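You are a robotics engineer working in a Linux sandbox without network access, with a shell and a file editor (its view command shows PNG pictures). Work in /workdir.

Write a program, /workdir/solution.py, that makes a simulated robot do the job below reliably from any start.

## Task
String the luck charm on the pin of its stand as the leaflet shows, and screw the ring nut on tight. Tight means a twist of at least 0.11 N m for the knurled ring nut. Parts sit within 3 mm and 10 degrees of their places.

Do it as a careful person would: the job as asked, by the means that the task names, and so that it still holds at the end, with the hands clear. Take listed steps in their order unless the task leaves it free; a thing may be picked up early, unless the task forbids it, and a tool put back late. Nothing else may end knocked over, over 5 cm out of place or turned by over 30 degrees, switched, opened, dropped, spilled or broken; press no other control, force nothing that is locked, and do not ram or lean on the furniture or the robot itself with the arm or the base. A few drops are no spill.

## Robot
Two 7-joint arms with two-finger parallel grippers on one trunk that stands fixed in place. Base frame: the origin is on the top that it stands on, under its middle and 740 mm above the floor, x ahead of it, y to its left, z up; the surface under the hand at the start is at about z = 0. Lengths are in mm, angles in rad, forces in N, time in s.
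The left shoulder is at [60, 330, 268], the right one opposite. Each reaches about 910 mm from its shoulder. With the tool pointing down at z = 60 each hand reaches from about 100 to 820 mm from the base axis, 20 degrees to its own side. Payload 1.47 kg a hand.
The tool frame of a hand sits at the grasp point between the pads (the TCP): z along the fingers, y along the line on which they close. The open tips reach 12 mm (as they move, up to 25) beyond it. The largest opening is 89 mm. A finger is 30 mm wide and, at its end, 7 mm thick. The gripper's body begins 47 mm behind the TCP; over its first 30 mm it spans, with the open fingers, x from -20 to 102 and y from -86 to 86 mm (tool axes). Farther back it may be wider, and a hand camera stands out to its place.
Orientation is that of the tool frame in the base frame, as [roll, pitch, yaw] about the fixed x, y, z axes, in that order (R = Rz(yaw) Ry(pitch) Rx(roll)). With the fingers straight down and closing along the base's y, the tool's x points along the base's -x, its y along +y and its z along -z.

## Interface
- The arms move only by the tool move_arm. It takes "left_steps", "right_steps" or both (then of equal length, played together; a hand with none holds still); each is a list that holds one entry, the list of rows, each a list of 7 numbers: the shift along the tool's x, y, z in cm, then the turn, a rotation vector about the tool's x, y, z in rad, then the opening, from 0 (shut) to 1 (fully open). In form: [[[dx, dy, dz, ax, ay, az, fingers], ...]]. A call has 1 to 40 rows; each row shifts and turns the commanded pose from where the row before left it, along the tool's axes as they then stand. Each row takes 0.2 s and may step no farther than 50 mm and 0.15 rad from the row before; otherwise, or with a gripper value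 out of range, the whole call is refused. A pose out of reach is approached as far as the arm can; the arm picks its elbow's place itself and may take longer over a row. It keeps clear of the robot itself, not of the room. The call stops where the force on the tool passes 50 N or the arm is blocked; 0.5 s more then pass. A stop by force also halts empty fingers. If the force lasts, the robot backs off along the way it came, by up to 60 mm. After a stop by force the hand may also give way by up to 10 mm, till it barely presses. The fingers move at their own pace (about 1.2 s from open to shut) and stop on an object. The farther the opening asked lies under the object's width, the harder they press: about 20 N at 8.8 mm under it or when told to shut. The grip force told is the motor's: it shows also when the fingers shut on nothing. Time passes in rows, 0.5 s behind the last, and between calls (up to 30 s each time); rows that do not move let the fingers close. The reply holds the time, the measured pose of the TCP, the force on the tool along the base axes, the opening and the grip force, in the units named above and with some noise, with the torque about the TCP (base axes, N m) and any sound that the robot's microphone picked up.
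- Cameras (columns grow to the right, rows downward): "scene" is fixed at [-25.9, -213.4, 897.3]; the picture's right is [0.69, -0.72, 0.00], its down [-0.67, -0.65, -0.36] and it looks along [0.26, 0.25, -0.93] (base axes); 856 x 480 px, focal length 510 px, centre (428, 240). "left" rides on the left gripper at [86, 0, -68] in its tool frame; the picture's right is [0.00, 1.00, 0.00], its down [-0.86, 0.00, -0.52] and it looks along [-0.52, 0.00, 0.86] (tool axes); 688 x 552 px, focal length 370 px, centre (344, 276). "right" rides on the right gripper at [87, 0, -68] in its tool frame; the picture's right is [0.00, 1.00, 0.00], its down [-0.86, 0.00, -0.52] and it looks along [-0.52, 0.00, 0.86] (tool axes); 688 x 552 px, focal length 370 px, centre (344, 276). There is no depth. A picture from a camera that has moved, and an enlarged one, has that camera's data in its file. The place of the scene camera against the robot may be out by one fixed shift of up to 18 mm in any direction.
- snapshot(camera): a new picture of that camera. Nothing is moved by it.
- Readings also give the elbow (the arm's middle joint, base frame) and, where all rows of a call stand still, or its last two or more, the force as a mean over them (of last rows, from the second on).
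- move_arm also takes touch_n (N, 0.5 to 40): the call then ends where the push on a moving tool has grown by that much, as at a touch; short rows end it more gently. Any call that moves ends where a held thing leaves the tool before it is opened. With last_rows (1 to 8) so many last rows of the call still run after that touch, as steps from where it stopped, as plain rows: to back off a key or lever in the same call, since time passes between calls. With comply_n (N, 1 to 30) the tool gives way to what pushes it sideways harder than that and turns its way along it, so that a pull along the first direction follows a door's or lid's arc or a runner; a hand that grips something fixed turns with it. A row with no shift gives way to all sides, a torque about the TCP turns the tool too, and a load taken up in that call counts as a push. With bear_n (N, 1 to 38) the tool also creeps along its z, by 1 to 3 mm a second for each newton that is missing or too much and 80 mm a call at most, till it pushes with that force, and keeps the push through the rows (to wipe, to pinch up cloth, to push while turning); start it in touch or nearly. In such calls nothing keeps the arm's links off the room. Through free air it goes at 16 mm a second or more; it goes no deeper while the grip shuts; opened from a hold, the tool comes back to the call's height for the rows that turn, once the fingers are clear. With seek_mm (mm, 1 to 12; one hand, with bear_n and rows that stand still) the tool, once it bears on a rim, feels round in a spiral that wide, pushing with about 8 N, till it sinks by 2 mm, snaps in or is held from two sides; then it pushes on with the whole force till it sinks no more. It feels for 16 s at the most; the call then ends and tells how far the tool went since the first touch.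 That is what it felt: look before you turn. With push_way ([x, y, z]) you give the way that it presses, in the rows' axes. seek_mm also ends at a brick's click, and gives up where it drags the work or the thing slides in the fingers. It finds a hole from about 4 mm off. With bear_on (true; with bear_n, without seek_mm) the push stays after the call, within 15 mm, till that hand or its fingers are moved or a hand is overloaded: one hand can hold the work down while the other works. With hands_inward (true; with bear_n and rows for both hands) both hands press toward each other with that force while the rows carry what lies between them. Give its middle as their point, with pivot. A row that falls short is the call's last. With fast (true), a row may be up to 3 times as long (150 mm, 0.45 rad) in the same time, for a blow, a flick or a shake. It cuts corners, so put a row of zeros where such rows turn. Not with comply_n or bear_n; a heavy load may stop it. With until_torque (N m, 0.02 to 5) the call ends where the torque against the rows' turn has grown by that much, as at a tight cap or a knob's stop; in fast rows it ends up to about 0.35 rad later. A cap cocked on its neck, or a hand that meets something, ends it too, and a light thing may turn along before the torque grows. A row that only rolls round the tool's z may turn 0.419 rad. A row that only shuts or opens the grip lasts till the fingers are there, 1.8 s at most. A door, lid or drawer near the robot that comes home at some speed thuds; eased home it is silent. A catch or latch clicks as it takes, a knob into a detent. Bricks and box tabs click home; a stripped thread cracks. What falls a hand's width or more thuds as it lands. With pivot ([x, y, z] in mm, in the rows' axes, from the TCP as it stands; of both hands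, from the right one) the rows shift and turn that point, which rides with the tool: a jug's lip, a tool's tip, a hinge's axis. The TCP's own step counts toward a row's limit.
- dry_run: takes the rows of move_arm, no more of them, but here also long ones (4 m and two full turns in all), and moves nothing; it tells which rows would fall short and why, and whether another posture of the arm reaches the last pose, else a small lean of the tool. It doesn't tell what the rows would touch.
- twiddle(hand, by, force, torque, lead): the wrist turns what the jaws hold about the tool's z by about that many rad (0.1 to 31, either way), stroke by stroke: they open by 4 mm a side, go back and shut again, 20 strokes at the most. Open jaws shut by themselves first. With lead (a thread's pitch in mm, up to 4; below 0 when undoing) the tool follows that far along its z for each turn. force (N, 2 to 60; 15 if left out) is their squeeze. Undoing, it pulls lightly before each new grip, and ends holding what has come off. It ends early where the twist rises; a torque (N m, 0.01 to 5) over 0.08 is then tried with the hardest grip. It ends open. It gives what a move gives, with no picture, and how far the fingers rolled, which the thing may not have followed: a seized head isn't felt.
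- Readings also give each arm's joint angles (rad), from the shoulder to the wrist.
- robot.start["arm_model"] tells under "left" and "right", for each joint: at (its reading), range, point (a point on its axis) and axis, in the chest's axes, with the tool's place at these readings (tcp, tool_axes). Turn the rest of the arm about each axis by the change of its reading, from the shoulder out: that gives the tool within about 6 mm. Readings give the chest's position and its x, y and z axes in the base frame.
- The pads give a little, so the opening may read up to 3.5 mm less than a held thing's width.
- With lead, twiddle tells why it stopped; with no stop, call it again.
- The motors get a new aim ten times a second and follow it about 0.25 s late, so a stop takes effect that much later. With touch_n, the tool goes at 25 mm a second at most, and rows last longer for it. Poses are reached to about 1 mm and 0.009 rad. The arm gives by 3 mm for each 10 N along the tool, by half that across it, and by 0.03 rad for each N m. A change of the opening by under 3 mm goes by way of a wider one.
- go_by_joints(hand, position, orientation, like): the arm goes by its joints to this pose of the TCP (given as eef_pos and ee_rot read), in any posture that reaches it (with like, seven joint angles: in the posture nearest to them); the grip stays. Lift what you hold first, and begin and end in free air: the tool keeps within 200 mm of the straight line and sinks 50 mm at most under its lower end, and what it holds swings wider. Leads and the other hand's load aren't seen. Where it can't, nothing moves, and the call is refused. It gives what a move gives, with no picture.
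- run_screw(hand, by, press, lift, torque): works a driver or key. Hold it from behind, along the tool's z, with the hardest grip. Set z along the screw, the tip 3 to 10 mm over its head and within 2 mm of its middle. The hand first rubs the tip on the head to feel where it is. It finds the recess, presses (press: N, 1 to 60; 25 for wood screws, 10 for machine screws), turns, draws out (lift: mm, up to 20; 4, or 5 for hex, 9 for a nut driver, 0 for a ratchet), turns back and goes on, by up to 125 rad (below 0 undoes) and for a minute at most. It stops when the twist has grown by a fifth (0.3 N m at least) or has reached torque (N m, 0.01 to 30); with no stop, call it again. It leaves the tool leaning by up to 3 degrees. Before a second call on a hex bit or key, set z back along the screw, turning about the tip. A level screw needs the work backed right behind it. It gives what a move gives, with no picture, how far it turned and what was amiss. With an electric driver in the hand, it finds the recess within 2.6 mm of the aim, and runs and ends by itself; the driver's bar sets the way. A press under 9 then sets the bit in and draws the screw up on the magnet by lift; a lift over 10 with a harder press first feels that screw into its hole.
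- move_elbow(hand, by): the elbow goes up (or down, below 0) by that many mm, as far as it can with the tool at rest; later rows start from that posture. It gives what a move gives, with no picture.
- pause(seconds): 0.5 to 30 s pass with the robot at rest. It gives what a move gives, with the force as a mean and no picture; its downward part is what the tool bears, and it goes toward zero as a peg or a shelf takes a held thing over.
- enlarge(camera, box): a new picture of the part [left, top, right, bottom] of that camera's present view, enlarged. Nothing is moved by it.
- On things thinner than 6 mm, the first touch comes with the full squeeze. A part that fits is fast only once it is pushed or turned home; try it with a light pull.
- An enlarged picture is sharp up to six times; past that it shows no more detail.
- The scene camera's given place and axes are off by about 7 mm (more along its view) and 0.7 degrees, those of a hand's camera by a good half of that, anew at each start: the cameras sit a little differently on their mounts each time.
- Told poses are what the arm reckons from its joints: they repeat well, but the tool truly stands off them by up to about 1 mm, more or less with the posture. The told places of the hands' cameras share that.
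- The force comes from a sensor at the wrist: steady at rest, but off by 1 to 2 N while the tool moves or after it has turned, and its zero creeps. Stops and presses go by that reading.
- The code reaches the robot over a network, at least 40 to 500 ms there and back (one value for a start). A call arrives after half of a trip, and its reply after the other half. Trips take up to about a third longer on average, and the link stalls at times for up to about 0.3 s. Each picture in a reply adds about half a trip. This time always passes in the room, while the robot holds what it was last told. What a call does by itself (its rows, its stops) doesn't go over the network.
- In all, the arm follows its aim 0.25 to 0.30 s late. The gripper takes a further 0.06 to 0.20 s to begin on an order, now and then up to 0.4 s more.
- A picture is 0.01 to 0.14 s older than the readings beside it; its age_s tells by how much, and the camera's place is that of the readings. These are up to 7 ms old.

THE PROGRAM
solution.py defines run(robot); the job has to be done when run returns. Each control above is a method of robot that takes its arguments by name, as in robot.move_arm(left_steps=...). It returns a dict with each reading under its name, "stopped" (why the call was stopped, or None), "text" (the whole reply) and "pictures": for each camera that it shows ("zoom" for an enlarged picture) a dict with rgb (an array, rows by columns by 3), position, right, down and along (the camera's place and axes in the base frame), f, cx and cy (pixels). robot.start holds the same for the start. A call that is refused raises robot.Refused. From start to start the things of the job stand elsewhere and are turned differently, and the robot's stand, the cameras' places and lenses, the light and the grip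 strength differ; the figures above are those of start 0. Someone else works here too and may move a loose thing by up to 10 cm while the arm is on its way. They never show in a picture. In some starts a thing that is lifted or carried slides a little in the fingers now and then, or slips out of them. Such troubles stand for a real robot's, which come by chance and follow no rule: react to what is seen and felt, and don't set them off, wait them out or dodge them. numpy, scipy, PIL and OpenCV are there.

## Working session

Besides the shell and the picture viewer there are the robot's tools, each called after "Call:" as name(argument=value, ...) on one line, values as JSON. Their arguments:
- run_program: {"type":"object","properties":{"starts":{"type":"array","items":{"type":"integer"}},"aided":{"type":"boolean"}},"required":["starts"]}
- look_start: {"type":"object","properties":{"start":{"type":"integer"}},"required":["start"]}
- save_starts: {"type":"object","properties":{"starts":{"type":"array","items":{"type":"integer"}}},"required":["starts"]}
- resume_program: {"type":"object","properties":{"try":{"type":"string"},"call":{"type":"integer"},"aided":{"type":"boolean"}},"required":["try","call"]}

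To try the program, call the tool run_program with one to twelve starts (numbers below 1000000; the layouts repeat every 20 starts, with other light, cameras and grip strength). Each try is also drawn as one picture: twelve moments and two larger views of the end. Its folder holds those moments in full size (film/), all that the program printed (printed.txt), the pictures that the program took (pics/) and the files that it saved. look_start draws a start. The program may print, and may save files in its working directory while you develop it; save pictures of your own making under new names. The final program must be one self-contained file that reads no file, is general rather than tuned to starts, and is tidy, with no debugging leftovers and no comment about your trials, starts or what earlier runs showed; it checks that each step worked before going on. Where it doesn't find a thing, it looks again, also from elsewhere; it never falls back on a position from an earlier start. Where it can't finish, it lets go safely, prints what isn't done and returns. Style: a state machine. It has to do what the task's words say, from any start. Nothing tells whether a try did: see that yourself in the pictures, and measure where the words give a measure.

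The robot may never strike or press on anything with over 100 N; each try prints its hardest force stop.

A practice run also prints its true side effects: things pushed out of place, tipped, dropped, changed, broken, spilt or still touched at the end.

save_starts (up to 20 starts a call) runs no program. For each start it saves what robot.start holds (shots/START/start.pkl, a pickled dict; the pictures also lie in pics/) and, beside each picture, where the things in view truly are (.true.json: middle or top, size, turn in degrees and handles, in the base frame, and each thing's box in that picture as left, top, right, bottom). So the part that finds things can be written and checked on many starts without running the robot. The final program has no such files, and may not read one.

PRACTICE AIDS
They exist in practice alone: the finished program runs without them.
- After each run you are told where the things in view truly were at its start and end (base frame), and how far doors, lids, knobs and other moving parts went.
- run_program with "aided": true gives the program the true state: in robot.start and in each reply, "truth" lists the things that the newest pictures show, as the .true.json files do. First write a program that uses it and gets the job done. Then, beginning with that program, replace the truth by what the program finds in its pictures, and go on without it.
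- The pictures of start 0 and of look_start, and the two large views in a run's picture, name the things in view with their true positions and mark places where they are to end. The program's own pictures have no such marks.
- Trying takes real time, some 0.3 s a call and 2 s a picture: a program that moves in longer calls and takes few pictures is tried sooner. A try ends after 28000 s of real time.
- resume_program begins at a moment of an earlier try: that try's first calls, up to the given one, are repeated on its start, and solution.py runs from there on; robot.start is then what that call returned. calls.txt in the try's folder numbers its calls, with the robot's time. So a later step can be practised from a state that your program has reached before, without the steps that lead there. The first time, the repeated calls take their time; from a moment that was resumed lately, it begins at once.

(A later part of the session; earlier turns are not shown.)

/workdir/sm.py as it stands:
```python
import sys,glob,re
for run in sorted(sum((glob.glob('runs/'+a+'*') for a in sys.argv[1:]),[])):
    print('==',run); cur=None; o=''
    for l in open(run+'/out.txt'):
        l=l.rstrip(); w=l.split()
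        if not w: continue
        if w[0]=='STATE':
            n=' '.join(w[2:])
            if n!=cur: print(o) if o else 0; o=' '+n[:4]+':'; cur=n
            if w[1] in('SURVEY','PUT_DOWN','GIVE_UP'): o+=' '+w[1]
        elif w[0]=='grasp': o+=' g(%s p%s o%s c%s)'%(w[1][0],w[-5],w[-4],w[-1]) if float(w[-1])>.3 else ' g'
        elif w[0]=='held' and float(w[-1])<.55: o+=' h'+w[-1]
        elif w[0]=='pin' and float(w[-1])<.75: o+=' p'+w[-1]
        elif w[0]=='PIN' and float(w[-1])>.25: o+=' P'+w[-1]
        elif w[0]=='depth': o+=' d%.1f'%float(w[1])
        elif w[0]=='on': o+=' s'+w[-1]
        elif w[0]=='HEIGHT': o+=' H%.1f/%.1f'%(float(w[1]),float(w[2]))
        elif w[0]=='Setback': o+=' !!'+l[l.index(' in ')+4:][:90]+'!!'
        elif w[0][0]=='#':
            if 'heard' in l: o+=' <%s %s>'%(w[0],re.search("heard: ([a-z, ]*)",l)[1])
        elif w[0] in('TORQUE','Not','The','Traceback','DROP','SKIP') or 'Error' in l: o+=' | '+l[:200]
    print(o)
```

```bash
cd /workdir; python3 sm.py 036 | grep -E "==|!!|PUT|Not|Error|g\(|leant" | cut -c1-260
```

```text
== runs/036_start214
 rose: SURVEY g(G p0.2 o-4 c0.66) d8.0 s0.57 H-0.5/0.1
 lacq: g !!APPROACH: it is not where it was!! SURVEY g d7.0 s0.43 H0.3/0.2
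 bras: g(G p-0.3 o4 c0.73) d7.3 s0.83 H-0.5/0.0
 ring: g !!PICK: it has slipped out of the fingers!! SURVEY g d7.1 s0.81 H3.4/0.0 s0.85 H-1.7/0.2 | The luck charm is strung, and the ring nut is tight.
== runs/036_start215
 rose: SURVEY g !!APPROACH: it is not where it was!! SURVEY g d7.1 s0.66 H-0.9/0.1
 ring: g(G p-0.2 o4 c0.86) d6.5 s0.79 H3.4/0.0 s0.85 H-0.1/0.1 | The luck charm is strung, and the ring nut is tight.
== runs/036_start216
 lacq: g !!APPROACH: it is not where it was!! SURVEY g h0.53 d7.2 s0.51 H-1.0/0.2
 porc: g(G p-0.2 o4 c0.77) d6.5 s0.67 H0.1/0.3
 ring: g(G p-0.2 o4 c0.86) d6.2 s0.86 H3.2/0.1 s0.84 H-1.8/0.1 | The luck charm is strung, and the ring nut is tight.
== runs/036_start217
 lacq: g !!APPROACH: it is not where it was!! SURVEY g h0.46 d7.0 s0.45 H0.0/0.3
== runs/036_start227
 rose: SURVEY g(G p-0.3 o-4 c3.87) h0.5 d2.4 h0.54 d7.6 s0.52 H-0.8/0.2
 bras: g(G p-0.3 o4 c0.74) d6.5 s0.77 H-0.1/0.1
 jade: g(G p-0.2 o0 c0.44) p0.69 d7.2 s0.77 H-0.3/0.2
 bras: g(G p-0.4 o4 c1.11) !!PICK: it has slipped out of the fingers!! SURVEY g(G p-0.4 o4 c1.1) d7.9 s0.87 H-0.2/0.1
== runs/036_start229
 rose: SURVEY g(G p-0.3 o7 c1.08) d7.0 s0.69 H-1.1/0.3
 porc: g(G p-0.2 o4 c0.78) d7.8 s0.62 H0.2/0.2
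== runs/036_start230
 rose: SURVEY !!SURVEY: the left arm was stopped (left hand): the force on the tool passed its limit at 50!! SURVEY g(G p-0.6 o0 c3.97) h0.22 !!PICK: it is not to be seen between the fingers!! PUT_DOWN g h0.54 d6.9 s0.61 H0.6/0.1
 lacq: g(G p-0.3 o0 c0.69) d6.9 s0.5 H-0.1/0.3
 bras: g(G p-0.2 o-4 c0.65) d7.7 s0.7 H0.2/0.1
 porc: g !!PICK: the fingers have shut to 12 mm!! SURVEY g(G p-0.1 o4 c0.35) d-0.8 d7.2 s0.7 H0.8/0.2
 ring: g(G p0.4 o-10 c1.95) d6.8 s0.74 H2.9/0.1 s0.76 H-0.1/0.1 | The luck charm is strung, and the ring nut is tight.
== runs/036_start233
 rose: SURVEY g(G p0.1 o7 c0.72) d7.7 s0.64 H-1.5/0.2
 bras: g(G p-0.2 o0 c0.46) d7.3 s0.68 H-1.2/0.0
 lacq: g(G p-0.3 o0 c0.69) d5.6 s0.43 H-0.8/0.3
 bras: g(G p-0.4 o4 c1.1) d5.9 s0.81 H-0.1/0.1
 porc: g(G p0.0 o-7 c0.87) d6.9 s0.68 H0.4/0.0
```

```bash
cd /workdir && ls && ls runs | tail -20 && cat p.sh && wc -l src/*.py && head -60 runs/036_start230/out.txt | cut -c1-260
```

```text
__pycache__
ba0.py
col.py
dist.py
ed.py
explib.py
geo.py
leaf.py
lg.py
lib.py
mk.sh
mkd2.py
mkdata.py
mkfinal.sh
mont.py
out.txt
p.sh
pics
pm.py
prof.py
runs
sd.py
shots
show.py
sm.py
solution.py
src
start0
t_208.py
t_219.py
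t_b.py
t_b2.py
t_bask.py
t_cal.py
t_cal2.py
t_cmd.py
t_false.py
t_g.py
t_h.py
t_h2.py
t_h3.py
t_ik.py
t_j.py
t_k2.py
t_k3.py
t_l.py
t_l2.py
t_l3.py
t_loose.py
t_m3.py
t_map.py
t_mast.py
t_mast2.py
t_mc.py
t_nut.py
t_nut2.py
t_on.py
t_opt.py
t_opt2.py
t_p2.py
t_pin.py
t_plan.py
t_prof.py
t_route.py
t_sc.py
t_scale.py
t_stand.py
t_wall.py
t_wall2.py
t_x.py
tp.py
tr.py
v
032_start6
032_start8
033_start11
033_start19
033_start2
033_start6
033_start8
034_start19
034_start2
034_start6
034_start8
035_start208
036_start214
036_start215
036_start216
036_start217
036_start227
036_start229
036_start230
036_start233
#!/bin/bash
awk -v a=$2 -v b=$3 '/^ *#[0-9]+/{n=substr($1,2)+0} n>=a&&n<=b' runs/$1/out.txt | grep -v '^seen' | sed 's/the commanded pose[^]]*//; s/the force on the tool changed by as much as was asked/TOUCH/; s/^ *//' | cut -c1-${4:-300}; echo
   107 src/a_base.py
   191 src/b_camera.py
   193 src/c_shape.py
   237 src/d_scene.py
   282 src/e_arm.py
   173 src/f_grasp.py
   483 src/g_job.py
    30 src/x_cap.py
    20 src/x_data.py
    45 src/x_drop.py
    28 src/x_flat.py
    34 src/x_ghost.py
    14 src/x_last.py
    69 src/x_nut.py
    29 src/x_replay.py
    37 src/x_torque.py
    42 src/z_log.py
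  2014 total
STATE SURVEY rosewood bead
   #1 2s move_arm l 4  [449.3, 110.8, 304.8] F [0.3, 0.0, 0.2] T 0.0 w 88.9 0.2 [ 2.2 -0.8 -1.2  1.9 -0.8  1.6 -2. ] 
   #2 4s go_by_joints l 0  [386.9, 253.7, 366.3] F [0.1, 0.2, -0.4] T 0.0 w 88.9 0.1 [ 1.3 -0.9 -0.7  2.1 -0.5  1.6 -2.2] ['stopped (left hand): the force on the tool passed its limit at 50 N (the readings are from after the stop); the commanded pose is now th
Setback with the rosewood bead in SURVEY: the left arm was stopped (left hand): the force on the tool passed its limit at 50 N (the readings are from after the stop); the commanded pose is now the measured one
STATE RECOVER rosewood bead
   #3 7s pause r 0 {'seconds': 2.0} [392.9, -245.7, 280.8] F [0.1, -0.1, -0.1] T 0.0 w 88.9 0.0 [ 1.3 -0.7 -0.8  2.3 -0.5  1.4 -2.4] 
   #4 9s move_arm r 1  [392.9, -245.7, 280.7] F [0.1, 0.2, -0.2] T 0.0 w 34.6 0.0 [ 1.3 -0.7 -0.8  2.3 -0.5  1.4 -2.4] 
   #5 10s move_arm r 2  [392.3, -245.8, 304.6] F [-0.1, -0.2, -0.1] T -0.01 w 34.6 0.0 [ 1.3 -0.7 -0.8  2.2 -0.5  1.5 -2.4] 
STATE SURVEY rosewood bead
   #6 dry_run  every row is in reach
   #7 12s move_arm l 4  [386.5, 254.4, 304.4] F [-0.1, 0.1, 0.3] T 0.0 w 88.9 0.0 [ 1.3 -0.9 -0.8  2.3 -0.5  1.4 -2.2] 
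   #8 15s go_by_joints l 0  [299.8, 330.1, 304.9] F [0.6, 0.0, 0.5] T 0.02 w 88.9 0.0 [ 0.  -0.8 -0.   2.5 -0.   1.5 -2.4] 
   #9 18s go_by_joints r 0  [300.2, -329.9, 305.1] F [0.0, 0.3, 0.2] T -0.05 w 34.6 0.1 [-0.1 -0.6 -0.   2.3  0.1  1.7 -2.6] 
   #10 snapshot {'camera': 'right'} 
   #11 20s go_by_joints r 0  [300.0, -129.0, 304.7] F [0.0, 0.4, -0.2] T 0.0 w 34.6 0.1 [ 0.2 -0.6  0.4  2.3  0.2  1.4 -2.7] 
   #12 snapshot {'camera': 'right'} 
   #13 22s go_by_joints r 0  [280.1, -29.6, 305.3] F [0.1, 0.2, 0.0] T 0.0 w 34.6 0.1 [ 0.7 -0.1  0.   1.9  0.3  1.7 -2.4] 
   #14 snapshot {'camera': 'right'} 
   #15 25s go_by_joints r 0  [319.9, -120.8, 304.7] F [-0.1, 0.1, -0.2] T -0.09 w 34.6 0.1 [ 0.2 -0.8  0.2  2.6  0.6  1.2 -1.3] 
   #16 snapshot {'camera': 'right'} 
   #17 28s go_by_joints r 0  [349.7, -230.3, 304.7] F [0.0, 0.3, 0.1] T -0.11 w 34.6 0.0 [ 0.2 -0.9  0.2  2.7  0.   1.1  0.4] 
   #18 snapshot {'camera': 'right'} 
   #19 32s go_by_joints r 0  [300.2, -329.9, 305.4] F [-0.1, 0.3, -0.1] T -0.06 w 34.6 0.0 [ 0.2 -0.7  0.2  2.4 -0.3  1.6  2.1] 
   #20 snapshot {'camera': 'right'} 
   #21 34s go_by_joints l 0  [300.5, 329.6, 305.2] F [0.2, -0.2, 0.3] T 0.0 w 88.9 0.1 [-0.1 -0.6 -0.   2.3  0.1  1.7 -2.6] 
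   #22 snapshot {'camera': 'left'} 
   #23 36s go_by_joints l 0  [299.6, 130.1, 305.3] F [0.2, 0.2, 0.2] T 0.0 w 88.9 0.0 [ 0.2 -0.6  0.4  2.3  0.2  1.4 -2.7] 
   #24 snapshot {'camera': 'left'} 
   #25 38s go_by_joints l 0  [280.0, 29.8, 305.2] F [0.4, 0.5, -0.1] T 0.04 w 88.9 0.0 [ 0.7 -0.1  0.   1.9  0.3  1.7 -2.4] 
   #26 snapshot {'camera': 'left'} 
   #27 41s go_by_joints l 0  [319.9, 119.6, 304.5] F [0.0, 0.3, 0.4] T 0.02 w 88.9 0.1 [ 0.2 -0.8  0.2  2.6  0.6  1.2 -1.3] 
   #28 snapshot {'camera': 'left'} 
   #29 44s go_by_joints l 0  [349.9, 229.8, 304.7] F [-0.1, 0.1, 0.1] T 0.04 w 88.9 0.0 [ 0.1 -0.9  0.2  2.7  0.   1.1  0.4] 
   #30 snapshot {'camera': 'left'} 
   #31 48s go_by_joints l 0  [299.7, 329.9, 304.7] F [0.3, 0.1, 0.0] T 0.05 w 88.9 0.0 [ 0.2 -0.7  0.2  2.4 -0.3  1.6  2.1] 
   #32 snapshot {'camera': 'left'} 
stand 0.78 [149.55 -16.24   0.  ] 17.0
board 0.87 [218. 186.   0.] 0.0
board 0.74 [ 220. -216.    0.] 0.0
leaflet 0.66 [415.85  -8.98   0.  ] -1.0
jade disc 0.91 [ 256. -152.    0.]
jade disc 0.89 [ 256. -226.    0.]
brass coin 1.0 [ 186. -226.    0.]
brass coin 1.0 [ 186. -150.    0.]
lacquer bead 0.97 [206. 388.   0.]
rosewood bead 0.9 [166. 300.   0.]
amber bead 0.95 [256. 122.   0.]
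porcelain bead 0.98 [306. 320.   0.]
ring nut 0.83 [ 140. -204.    0.]
onyx bead 0.86 [186. 250.   0.]
brightness [256. 122.   0.] [1.6  1.91 2.13 2.49]
brightness [ 140. -204.    0.] [0.89 0.98 1.17 1.82]
STATE APPROACH rosewood bead
   #33 70s go_by_joints r 0  [299.9, -520.4, 305.0] F [-0.2, 0.4, 0.1] T -0.07 w 34.6 0.1 [-0.6 -0.6 -0.   2.4 -0.   1.4 -2.4] 
   #34 72s move_arm l 1  [299.8, 329.8, 304.7] F [0.2, 0.2, 0.5] T 0.04 w 35.7 0.2 [ 0.2 -0.7  0.2  2.4 -0.3  1.6  2.1] 
   #35 dry_run  left hand would fall short: row 11, 12, 13, 14, 15, 16, 17, 18, 19, 20, 21, 22, 23, 24 (row 11: the arm would meet the robot's body; short by 10.0 mm and 0.105 rad; no clear posture reaches the last pose from here)
   #36 dry_run  left hand would fall short: row 23, 24 (row 23: the arm would meet the robot's body; short by 6.0 mm and 0.052 rad; no clear posture reaches the last pose from here)
   #37 dry_run  left hand would fall short: row 23, 24 (row 23: the arm would meet the robot's body; short by 5.0 mm and 0.052 rad; no clear posture reaches the last pose from here; it does with the tool turned by [-0.244, -0.105, 0.0] rad about the base axes)
   #38 75s move_arm l 1  [299.8, 329.8, 304.7] F [0.3, 0.2, 0.4] T 0.06 w 29.7 0.1 [ 0.2 -0.7  0.2  2.4 -0.3  1.6  2.1] 
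   #39 dry_run  every row is in reach
```

```bash
cd /workdir && cat src/a_base.py src/e_arm.py
```

```text
"""String the luck charm on the pin of its stand and screw the ring nut on tight.

The job is a state machine (class Job).  Both hand cameras survey the table and calibrate their own
mounts from the overlap of their pictures.  Each part is then measured from near by, picked up,
measured again in the fingers together with the tip of the pin, and lowered over the pin with a force
guard.  Lengths are in mm, angles in rad, places in the base frame unless a name says otherwise.
"""
import heapq
from contextlib import suppress
from dataclasses import dataclass
from enum import Enum, auto
from functools import cached_property, lru_cache
from itertools import combinations, product

import cv2
import numpy as np
from scipy.optimize import least_squares
from scipy.spatial.transform import Rotation

# --------------------------------------------------------------------------------------- geometry

UP = np.array([0.0, 0.0, 1.0])
FINGERS_DOWN = np.diag([-1.0, 1.0, -1.0])


def unit(vector):
    return vector / np.linalg.norm(vector, axis=-1, keepdims=True)


def turn(rotation_vector):
    return Rotation.from_rotvec(rotation_vector).as_matrix()


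def turn_vector(matrix):
    return Rotation.from_matrix(matrix).as_rotvec()


def angle_between(a, b):
    return np.arctan2(np.linalg.norm(np.cross(a, b)), a @ b)


def swing(a, b):
    """The shortest rotation that takes the direction a to the direction b."""
    axis = np.cross(a, b)
    return turn(axis * angle_between(a, b) / max(np.linalg.norm(axis), 1e-12))


def tool_axes(yaw, pitch=0.0):
    """Fingers down, the camera looking toward `yaw`; a pitch above zero raises the camera."""
    return turn(yaw * UP) @ FINGERS_DOWN @ turn([0.0, pitch, 0.0])


def yaw_of(axes):
    """The yaw of a tool orientation, as tool_axes takes it."""
    return np.arctan2(-axes[0, 1], axes[1, 1])


def at_height(point, z):
    return np.array([point[0], point[1], z], float)


def level_distance(a, b):
    return np.hypot(a[0] - b[0], a[1] - b[1])


def meeting_point(origins, targets):
    """Where the rays from the origins through the targets come nearest to each other, and by how much they miss it."""
    across = [np.eye(3) - np.outer(ray, ray) for ray in unit(np.subtract(targets, origins))]
    point = np.linalg.solve(sum(across), sum(a @ origin for a, origin in zip(across, origins)))
    return point, max(np.linalg.norm(a @ (point - origin)) for a, origin in zip(across, origins))


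def ramp(value, zero, one):
    return np.clip((value - zero) / (one - zero), 0.0, 1.0)


@dataclass
class Pose:
    """A place and an orientation (the columns of `axes`)."""
    place: np.ndarray
    axes: np.ndarray

    def __matmul__(self, other):
        return Pose(self.place + self.axes @ other.place, self.axes @ other.axes)

    def inverse(self):
        return Pose(-self.axes.T @ self.place, self.axes.T)

    def apply(self, points):
        return np.asarray(points) @ self.axes.T + self.place

    def shifted(self, by):
        return Pose(self.place + by, self.axes)

    def toward(self, other, share):
        """The pose so far on the straight way to the other."""
        spin = turn_vector(self.axes.T @ other.axes)
        return Pose(self.place + share * (other.place - self.place), self.axes @ turn(share * spin))

    @property
    def axis(self):
        return self.axes[:, 2]


class Trouble(Exception):
    """A step that has not worked."""


# ------------------------------------------------------------------------------------------- arms

FULL_OPENING = 88.7
FINGER_END = 25.0       # how far the nearly shut tips reach beyond the TCP
TRAVEL_Z = 305.0        # clear of pin and leaflet, with the wrist below the shelf on the wall
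SHOULDER_ROOM = 150.0   # how far from the middle of a shoulder a hand can go straight down past it


def lattice(*spans):
    axes = [np.linspace(low, high, int(abs(high - low) / 10.0) + 2) for low, high in spans]
    return np.stack(np.meshgrid(*axes), -1).reshape(-1, 3)


@lru_cache(maxsize=None)
def hand_points(opening):
    """Points that fill the hand, in the tool frame, and the room that each should have around it."""
    inner = opening / 2
    finger = np.concatenate([lattice((-15, 15), (inner, inner + 7), (5, FINGER_END)),
                             lattice((-15, 15), (inner, inner + 15), (-18, 0)),
                             lattice((-18, 18), (inner, inner + 40), (-47, -25))])
    points = np.concatenate([finger, finger * [1, -1, 1],
                             lattice((-25, 25), (-inner - 42, inner + 42), (-47, -65)),     # body
                             lattice((-38, 38), (-52, 52), (-70, -75)),
                             lattice((-58, -35), (-28, 28), (-78, -120)),                   # cable box
                             lattice((72, 112), (-20, 20), (-54, -100)),                    # camera
                             lattice((35, 95), (-15, 15), (-98, -125)),                     # its strut
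                             *(circle(42.0, z, 10) for z in range(-90, -280, -25))])        # wrist
    return points, np.interp(points[:, 2], [-70.0, FINGER_END], [16.0, 5.0])


def roominess(tool, hand, obstacles):
    """How much of the room that it should have the hand gets at its tightest spot; 0 or less if it hits."""
    points = tool.apply(hand[0])
    gaps = np.min([points[:, 2] + 4.0] + [obstacle.gap(points) for obstacle in obstacles], axis=0)
    return min(1.0, (gaps / hand[1]).min())


class Linkage:
    """The kinematics of one arm, from the robot's own model of it."""

    def __init__(self, start, name):
        model = start["arm_model"][name]
        chest = Pose(np.array(start["chest position"], float), np.transpose(start["chest axes"]))
        self.rest = np.array(model["at"])
        self.limits = np.transpose(model["range"]) + np.outer([1, -1], [0.2, 0.2, 0.2, 0.04, 0.2, 0.2, 0.2])
        self.points = chest.apply(model["point"])
        self.axes = unit(np.array(model["axis"]) @ chest.axes.T)
        self.tool = chest @ Pose(np.array(model["tcp"]), np.transpose(model["tool_axes"]))
        self.shoulder = self.points[0]
        self.side = np.sign(self.shoulder[1])
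        self.scene = None       # what stands round the arm, once that is known

    def bearing(self, place):
        return np.arctan2(place[1] - self.shoulder[1], place[0] - self.shoulder[0])

    def above(self, pose):
        """Where the way up from that pose ends.  Under a shoulder it slants outward, along the faces of the pads."""
        out = at_height(pose.place - self.shoulder * [1.0, self.side * np.sign(pose.place[1]), 1.0], 0.0)
        along = np.cross(pose.axes[:, 1], UP)
        near = np.linalg.norm(out)
        far = near + 2.7 * max(0.0, SHOULDER_ROOM - near) if pose.place[2] < TRAVEL_Z / 2 else near
        slant = np.copysign(np.sqrt((out @ along) ** 2 + (far ** 2 - near ** 2)), out @ along) - out @ along
        return Pose(at_height(pose.place + slant * along, TRAVEL_Z), pose.axes)

    def lifted(self, pose, by):
        """The pose so much higher on the way up."""
        return pose.toward(self.above(pose), by / (TRAVEL_Z - pose.place[2]))

    def forward(self, joints):
        """The pose of the tool and the places of the joints."""
        motion, places = Pose(np.zeros(3), np.eye(3)), []
        for point, rotation in zip(self.points, turn(self.axes * (joints - self.rest)[:, None])):
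            places.append(motion.apply(point))
            motion = motion @ Pose(point - rotation @ point, rotation)
        return motion @ self.tool, np.array(places)

    def solve(self, goal, tuck=0.1):
        """Joint angles for that pose with the elbow up, or None if it is out of reach.
        `tuck` weighs against an elbow that stands out to the side, where a wall may be."""
        def misses(joints):
            tool, places = self.forward(joints)
            outward = self.side * (places[2:4, 1] - self.shoulder[1])
            return np.concatenate([tool.place - goal.place, 300.0 * turn_vector(tool.axes @ goal.axes.T),
                                   tuck * np.maximum(outward - 35.0, 0.0), [3.0 * joints[2]]])

        bearing = self.bearing(goal.place)
        roll = self.side * (yaw_of(goal.axes) - bearing) % (2 * np.pi)
        seed = [-self.side * bearing, -0.2, 0.0, 2.2, 0.0, 1.0, roll - np.pi]
        found = least_squares(misses, seed, ftol=1e-3, x_scale=0.1, max_nfev=80)
        within = np.all((self.limits[0] < found.x) & (found.x < self.limits[1]))
        return found.x if within and np.linalg.norm(found.fun[:6]) < 2.0 else None

    def reaches(self, goal):
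        """Whether the tool gets to that pose and the one above it, with the arm off the side wall and the charm."""
        for pose, tuck in ((goal, 0.0), (self.above(goal), 0.1)):
            joints = self.solve(pose, tuck)
            if joints is None:
                return False
            places = self.forward(joints)[1]
            limbs = np.linspace(places[:-1], places[1:], 8)
            if limbs[..., 1].min() < self.scene.side_wall + 95.0 or self.scene.charm.gap(limbs).min() < 40.0:
                return False
        return True

    def stop_at(self, first, last, share, inward):
        """A posture on the way from the first to the last, with the tool at travelling height: on the arc
        that the joints make if `inward` is None, else so many mm inside of the straight line."""
        start, tool, end = (self.forward(first + part * (last - first))[0] for part in (0.0, share, 1.0))
        if inward is not None:
            place = start.toward(end, share).place
            tool = Pose(place + inward * unit(self.shoulder - place), tool.axes)
        return self.solve(self.above(tool))

    def stops_between(self, first, last, hand):
        """Postures by way of which the hand neither arches out of its travelling height nor sweeps a barrier."""
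        best, barriers = (-np.inf, []), self.scene.barriers() if self.scene else []
        for legs, inward in ((1, None), (2, None), (2, 0.0), (4, None), (4, 0.0), (6, 40.0), (6, 90.0)):
            stops = (self.stop_at(first, last, leg / legs, inward) for leg in range(1, legs))
            stops = [joints for joints in stops if joints is not None]
            tools = [self.forward(joints)[0] for leg in zip([first, *stops], [*stops, last])
                     for joints in np.linspace(*leg, 1 + 24 // legs)[1:]]
            ease = min(min(roominess(tool, hand, barriers), 3.0 - abs(tool.place[2] - TRAVEL_Z) / 10.0)
                       for tool in tools)
            if ease >= 1.0:
                return stops
            if ease > best[0] + 0.05:
                best = (ease, stops)
        return best[1]


class Arm:
    """One arm with its gripper and camera."""

    def __init__(self, robot, name):
        self.robot, self.name = robot, name
        self.linkage = Linkage(robot.start, name)
        self.side = self.linkage.side
        self.read(robot.start)
        self.opening = FULL_OPENING
        self.trail = []         # the poses in free air that it has come through since it last travelled
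        self.camera = Camera()
        self.lens = self._view(robot.start["pictures"][name])

    def read(self, reply):
        def reading(key):
            return np.array(reply[f"{self.name}_{key}"], float)

        self.tool = Pose(reading("eef_pos"), Rotation.from_euler("xyz", reading("ee_rot")).as_matrix())
        self.aim = self.tool.place
        self.width = float(reading("width"))
        self.force = reading("ft_force")
        self.torque = reading("wrist_torque")
        self.joints = reading("joint angles")
        return reply["stopped"]

    def pose_at(self, place, roll, pitch=0.0):
        """A pose with the last joint `roll` away from its stop: 0 to 2 pi."""
        return Pose(np.array(place, float), tool_axes(self.linkage.bearing(place) + self.side * roll, pitch))

    # Pictures

    def look(self):
        return self._view(self.robot.snapshot(camera=self.name)["pictures"][self.name])

    def look_closely(self, points, margin):
        """An enlarged picture that shows the points with so many mm around them."""
        points = (self.lens.tool @ self.tool.inverse()).apply(np.atleast_2d(points))
        pixels = self.lens.project(points)
        size = np.array(self.lens.rgb.shape[1::-1], float)
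        wanted = np.ptp(pixels, axis=0) + 2 * margin * self.lens.scale(points.mean(0))
        half = size * np.clip(max(wanted / size), 1 / 6, 1.0) / 2
        middle = np.clip((pixels.min(0) + pixels.max(0)) / 2, half, size - half)
        box = [int(round(edge)) for edge in (*(middle - half), *(middle + half))]
        return self._view(self.robot.enlarge(camera=self.name, box=box)["pictures"]["zoom"])

    def _view(self, picture):
        return View(picture, self.camera, self.tool, self.width)

    # Motion

    def rows(self, goal, step, start=None, most=np.inf):
        """Rows for move_arm that go straight to the goal, so many mm at a time."""
        start = start or Pose(self.aim, self.tool.axes)
        shift, spin = goal.place - start.place, turn_vector(start.axes.T @ goal.axes)
        count = max(np.linalg.norm(shift) / step, np.linalg.norm(spin) / 0.1)
        count = int(np.clip(np.ceil(count), 1, most))
        rows = [[*(shift @ start.axes @ turn(spin * i / count) / count / 10), *(spin / count),
                 self.opening / FULL_OPENING] for i in range(count)]
        return np.array(rows).tolist()

    def still(self):
        return [[0.0] * 6 + [self.opening / FULL_OPENING]]

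    def play(self, rows, **options):
        """Runs the rows; returns why they were stopped, or None."""
        for first in range(0, len(rows), 40):
            steps = {f"{self.name}_steps": [rows[first:first + 40]]}
            stopped = self.read(self.robot.move_arm(**steps, **options))
            if stopped:
                return stopped
        return None

    def move(self, goal, step=25.0, **options):
        """Goes straight through free air."""
        self.note_arrival(goal, self.play(self.rows(goal, step) + self.still(), **options))
        self.aim = self.aim + np.clip(goal.place - self.aim, -1.0, 1.0) / 2     # the tool scatters about its aim

    def note_arrival(self, goal, stopped):
        """Checks that the tool is at the goal, and adds that to the trail."""
        if stopped:
            raise Trouble(f"the {self.name} arm was {stopped}")
        miss = self.tool.inverse() @ goal
        if np.linalg.norm(miss.place) > 8.0 or np.linalg.norm(turn_vector(miss.axes)) > 0.06:
            raise Trouble(f"the {self.name} arm fell short of its aim")
        self.trail.append(goal)

    def feel(self, goal, newtons, step):
        """Goes gently toward the goal; tells whether it has met something.  A first touch is tried once more."""
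        force, way = self.force, unit(goal.place - self.tool.place + 1e-6)
        for _ in range(2):
            if not self.play(self.rows(goal, step) + self.still(), touch_n=newtons):
                return min(0.0, force @ way) - self.force @ way > 0.7 * newtons
        return True

    def creep(self, goal):
        """Goes where free air is expected, but an obstacle might be."""
        met = self.feel(goal, 7.0, 25.0)
        self.note_arrival(goal, "stopped by something in its way" if met else None)

    def can_go(self, *poses):
        """Asks the robot whether the arm can go straight from pose to pose without meeting the robot itself."""
        return "every row is in reach" in self._dry_run(*poses)

    def can_reach(self, goal):
        """Whether the arm can take up that pose at all, and the pose above it."""
        return self.linkage.reaches(goal) and "no clear posture" not in self._dry_run(goal)

    def _dry_run(self, *poses):
        legs = zip((None, *poses), poses)
        rows = [row for start, goal in legs for row in self.rows(goal, 6.0, start, 24 // len(poses))]
        return self.robot.dry_run(**{f"{self.name}_steps": [rows]})["text"]

    def grip(self, opening):
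        self.opening = float(np.clip(opening, 0.0, FULL_OPENING))
        self.play(self.still())

    def rise(self):
        """Goes straight to travelling height; where the robot's own body bars that, first back the way it came."""
        if abs(self.tool.place[2] - TRAVEL_Z) > 10.0:
            for pose in self.trail[::-1]:
                if self.can_go(self.linkage.above(self.tool)):
                    break
                if self.can_go(pose):
                    self.creep(pose)
            self.move(self.linkage.above(self.tool))

    def travel(self, goal):
        """Goes at travelling height to the pose above the goal."""
        self.rise()
        goal = self.linkage.above(goal)
        joints = self.linkage.solve(goal)
        if joints is None:
            raise Trouble(f"the {self.name} arm cannot reach {goal.place.round()}")
        for stop in self.linkage.stops_between(self.joints, joints, hand_points(round(self.width))):
            self._go_by_joints(self.linkage.forward(stop)[0], stop)
        self._go_by_joints(goal, joints)
        self.trail = [self.tool]

    def get_over(self, goal, *further):
        """Travels to above the goal, if it can; tells whether it is there and can go down, and on from there."""
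        if self.can_reach(goal):
            with suppress(self.robot.Refused):
                self.travel(goal)
                return self.can_go(goal, *further)
        return False

    def _go_by_joints(self, goal, joints):
        reply = self.robot.go_by_joints(hand=self.name, position=goal.place.tolist(), like=joints.tolist(),
                                        orientation=Rotation.from_matrix(goal.axes).as_euler("xyz").tolist())
        self.note_arrival(goal, self.read(reply))
```

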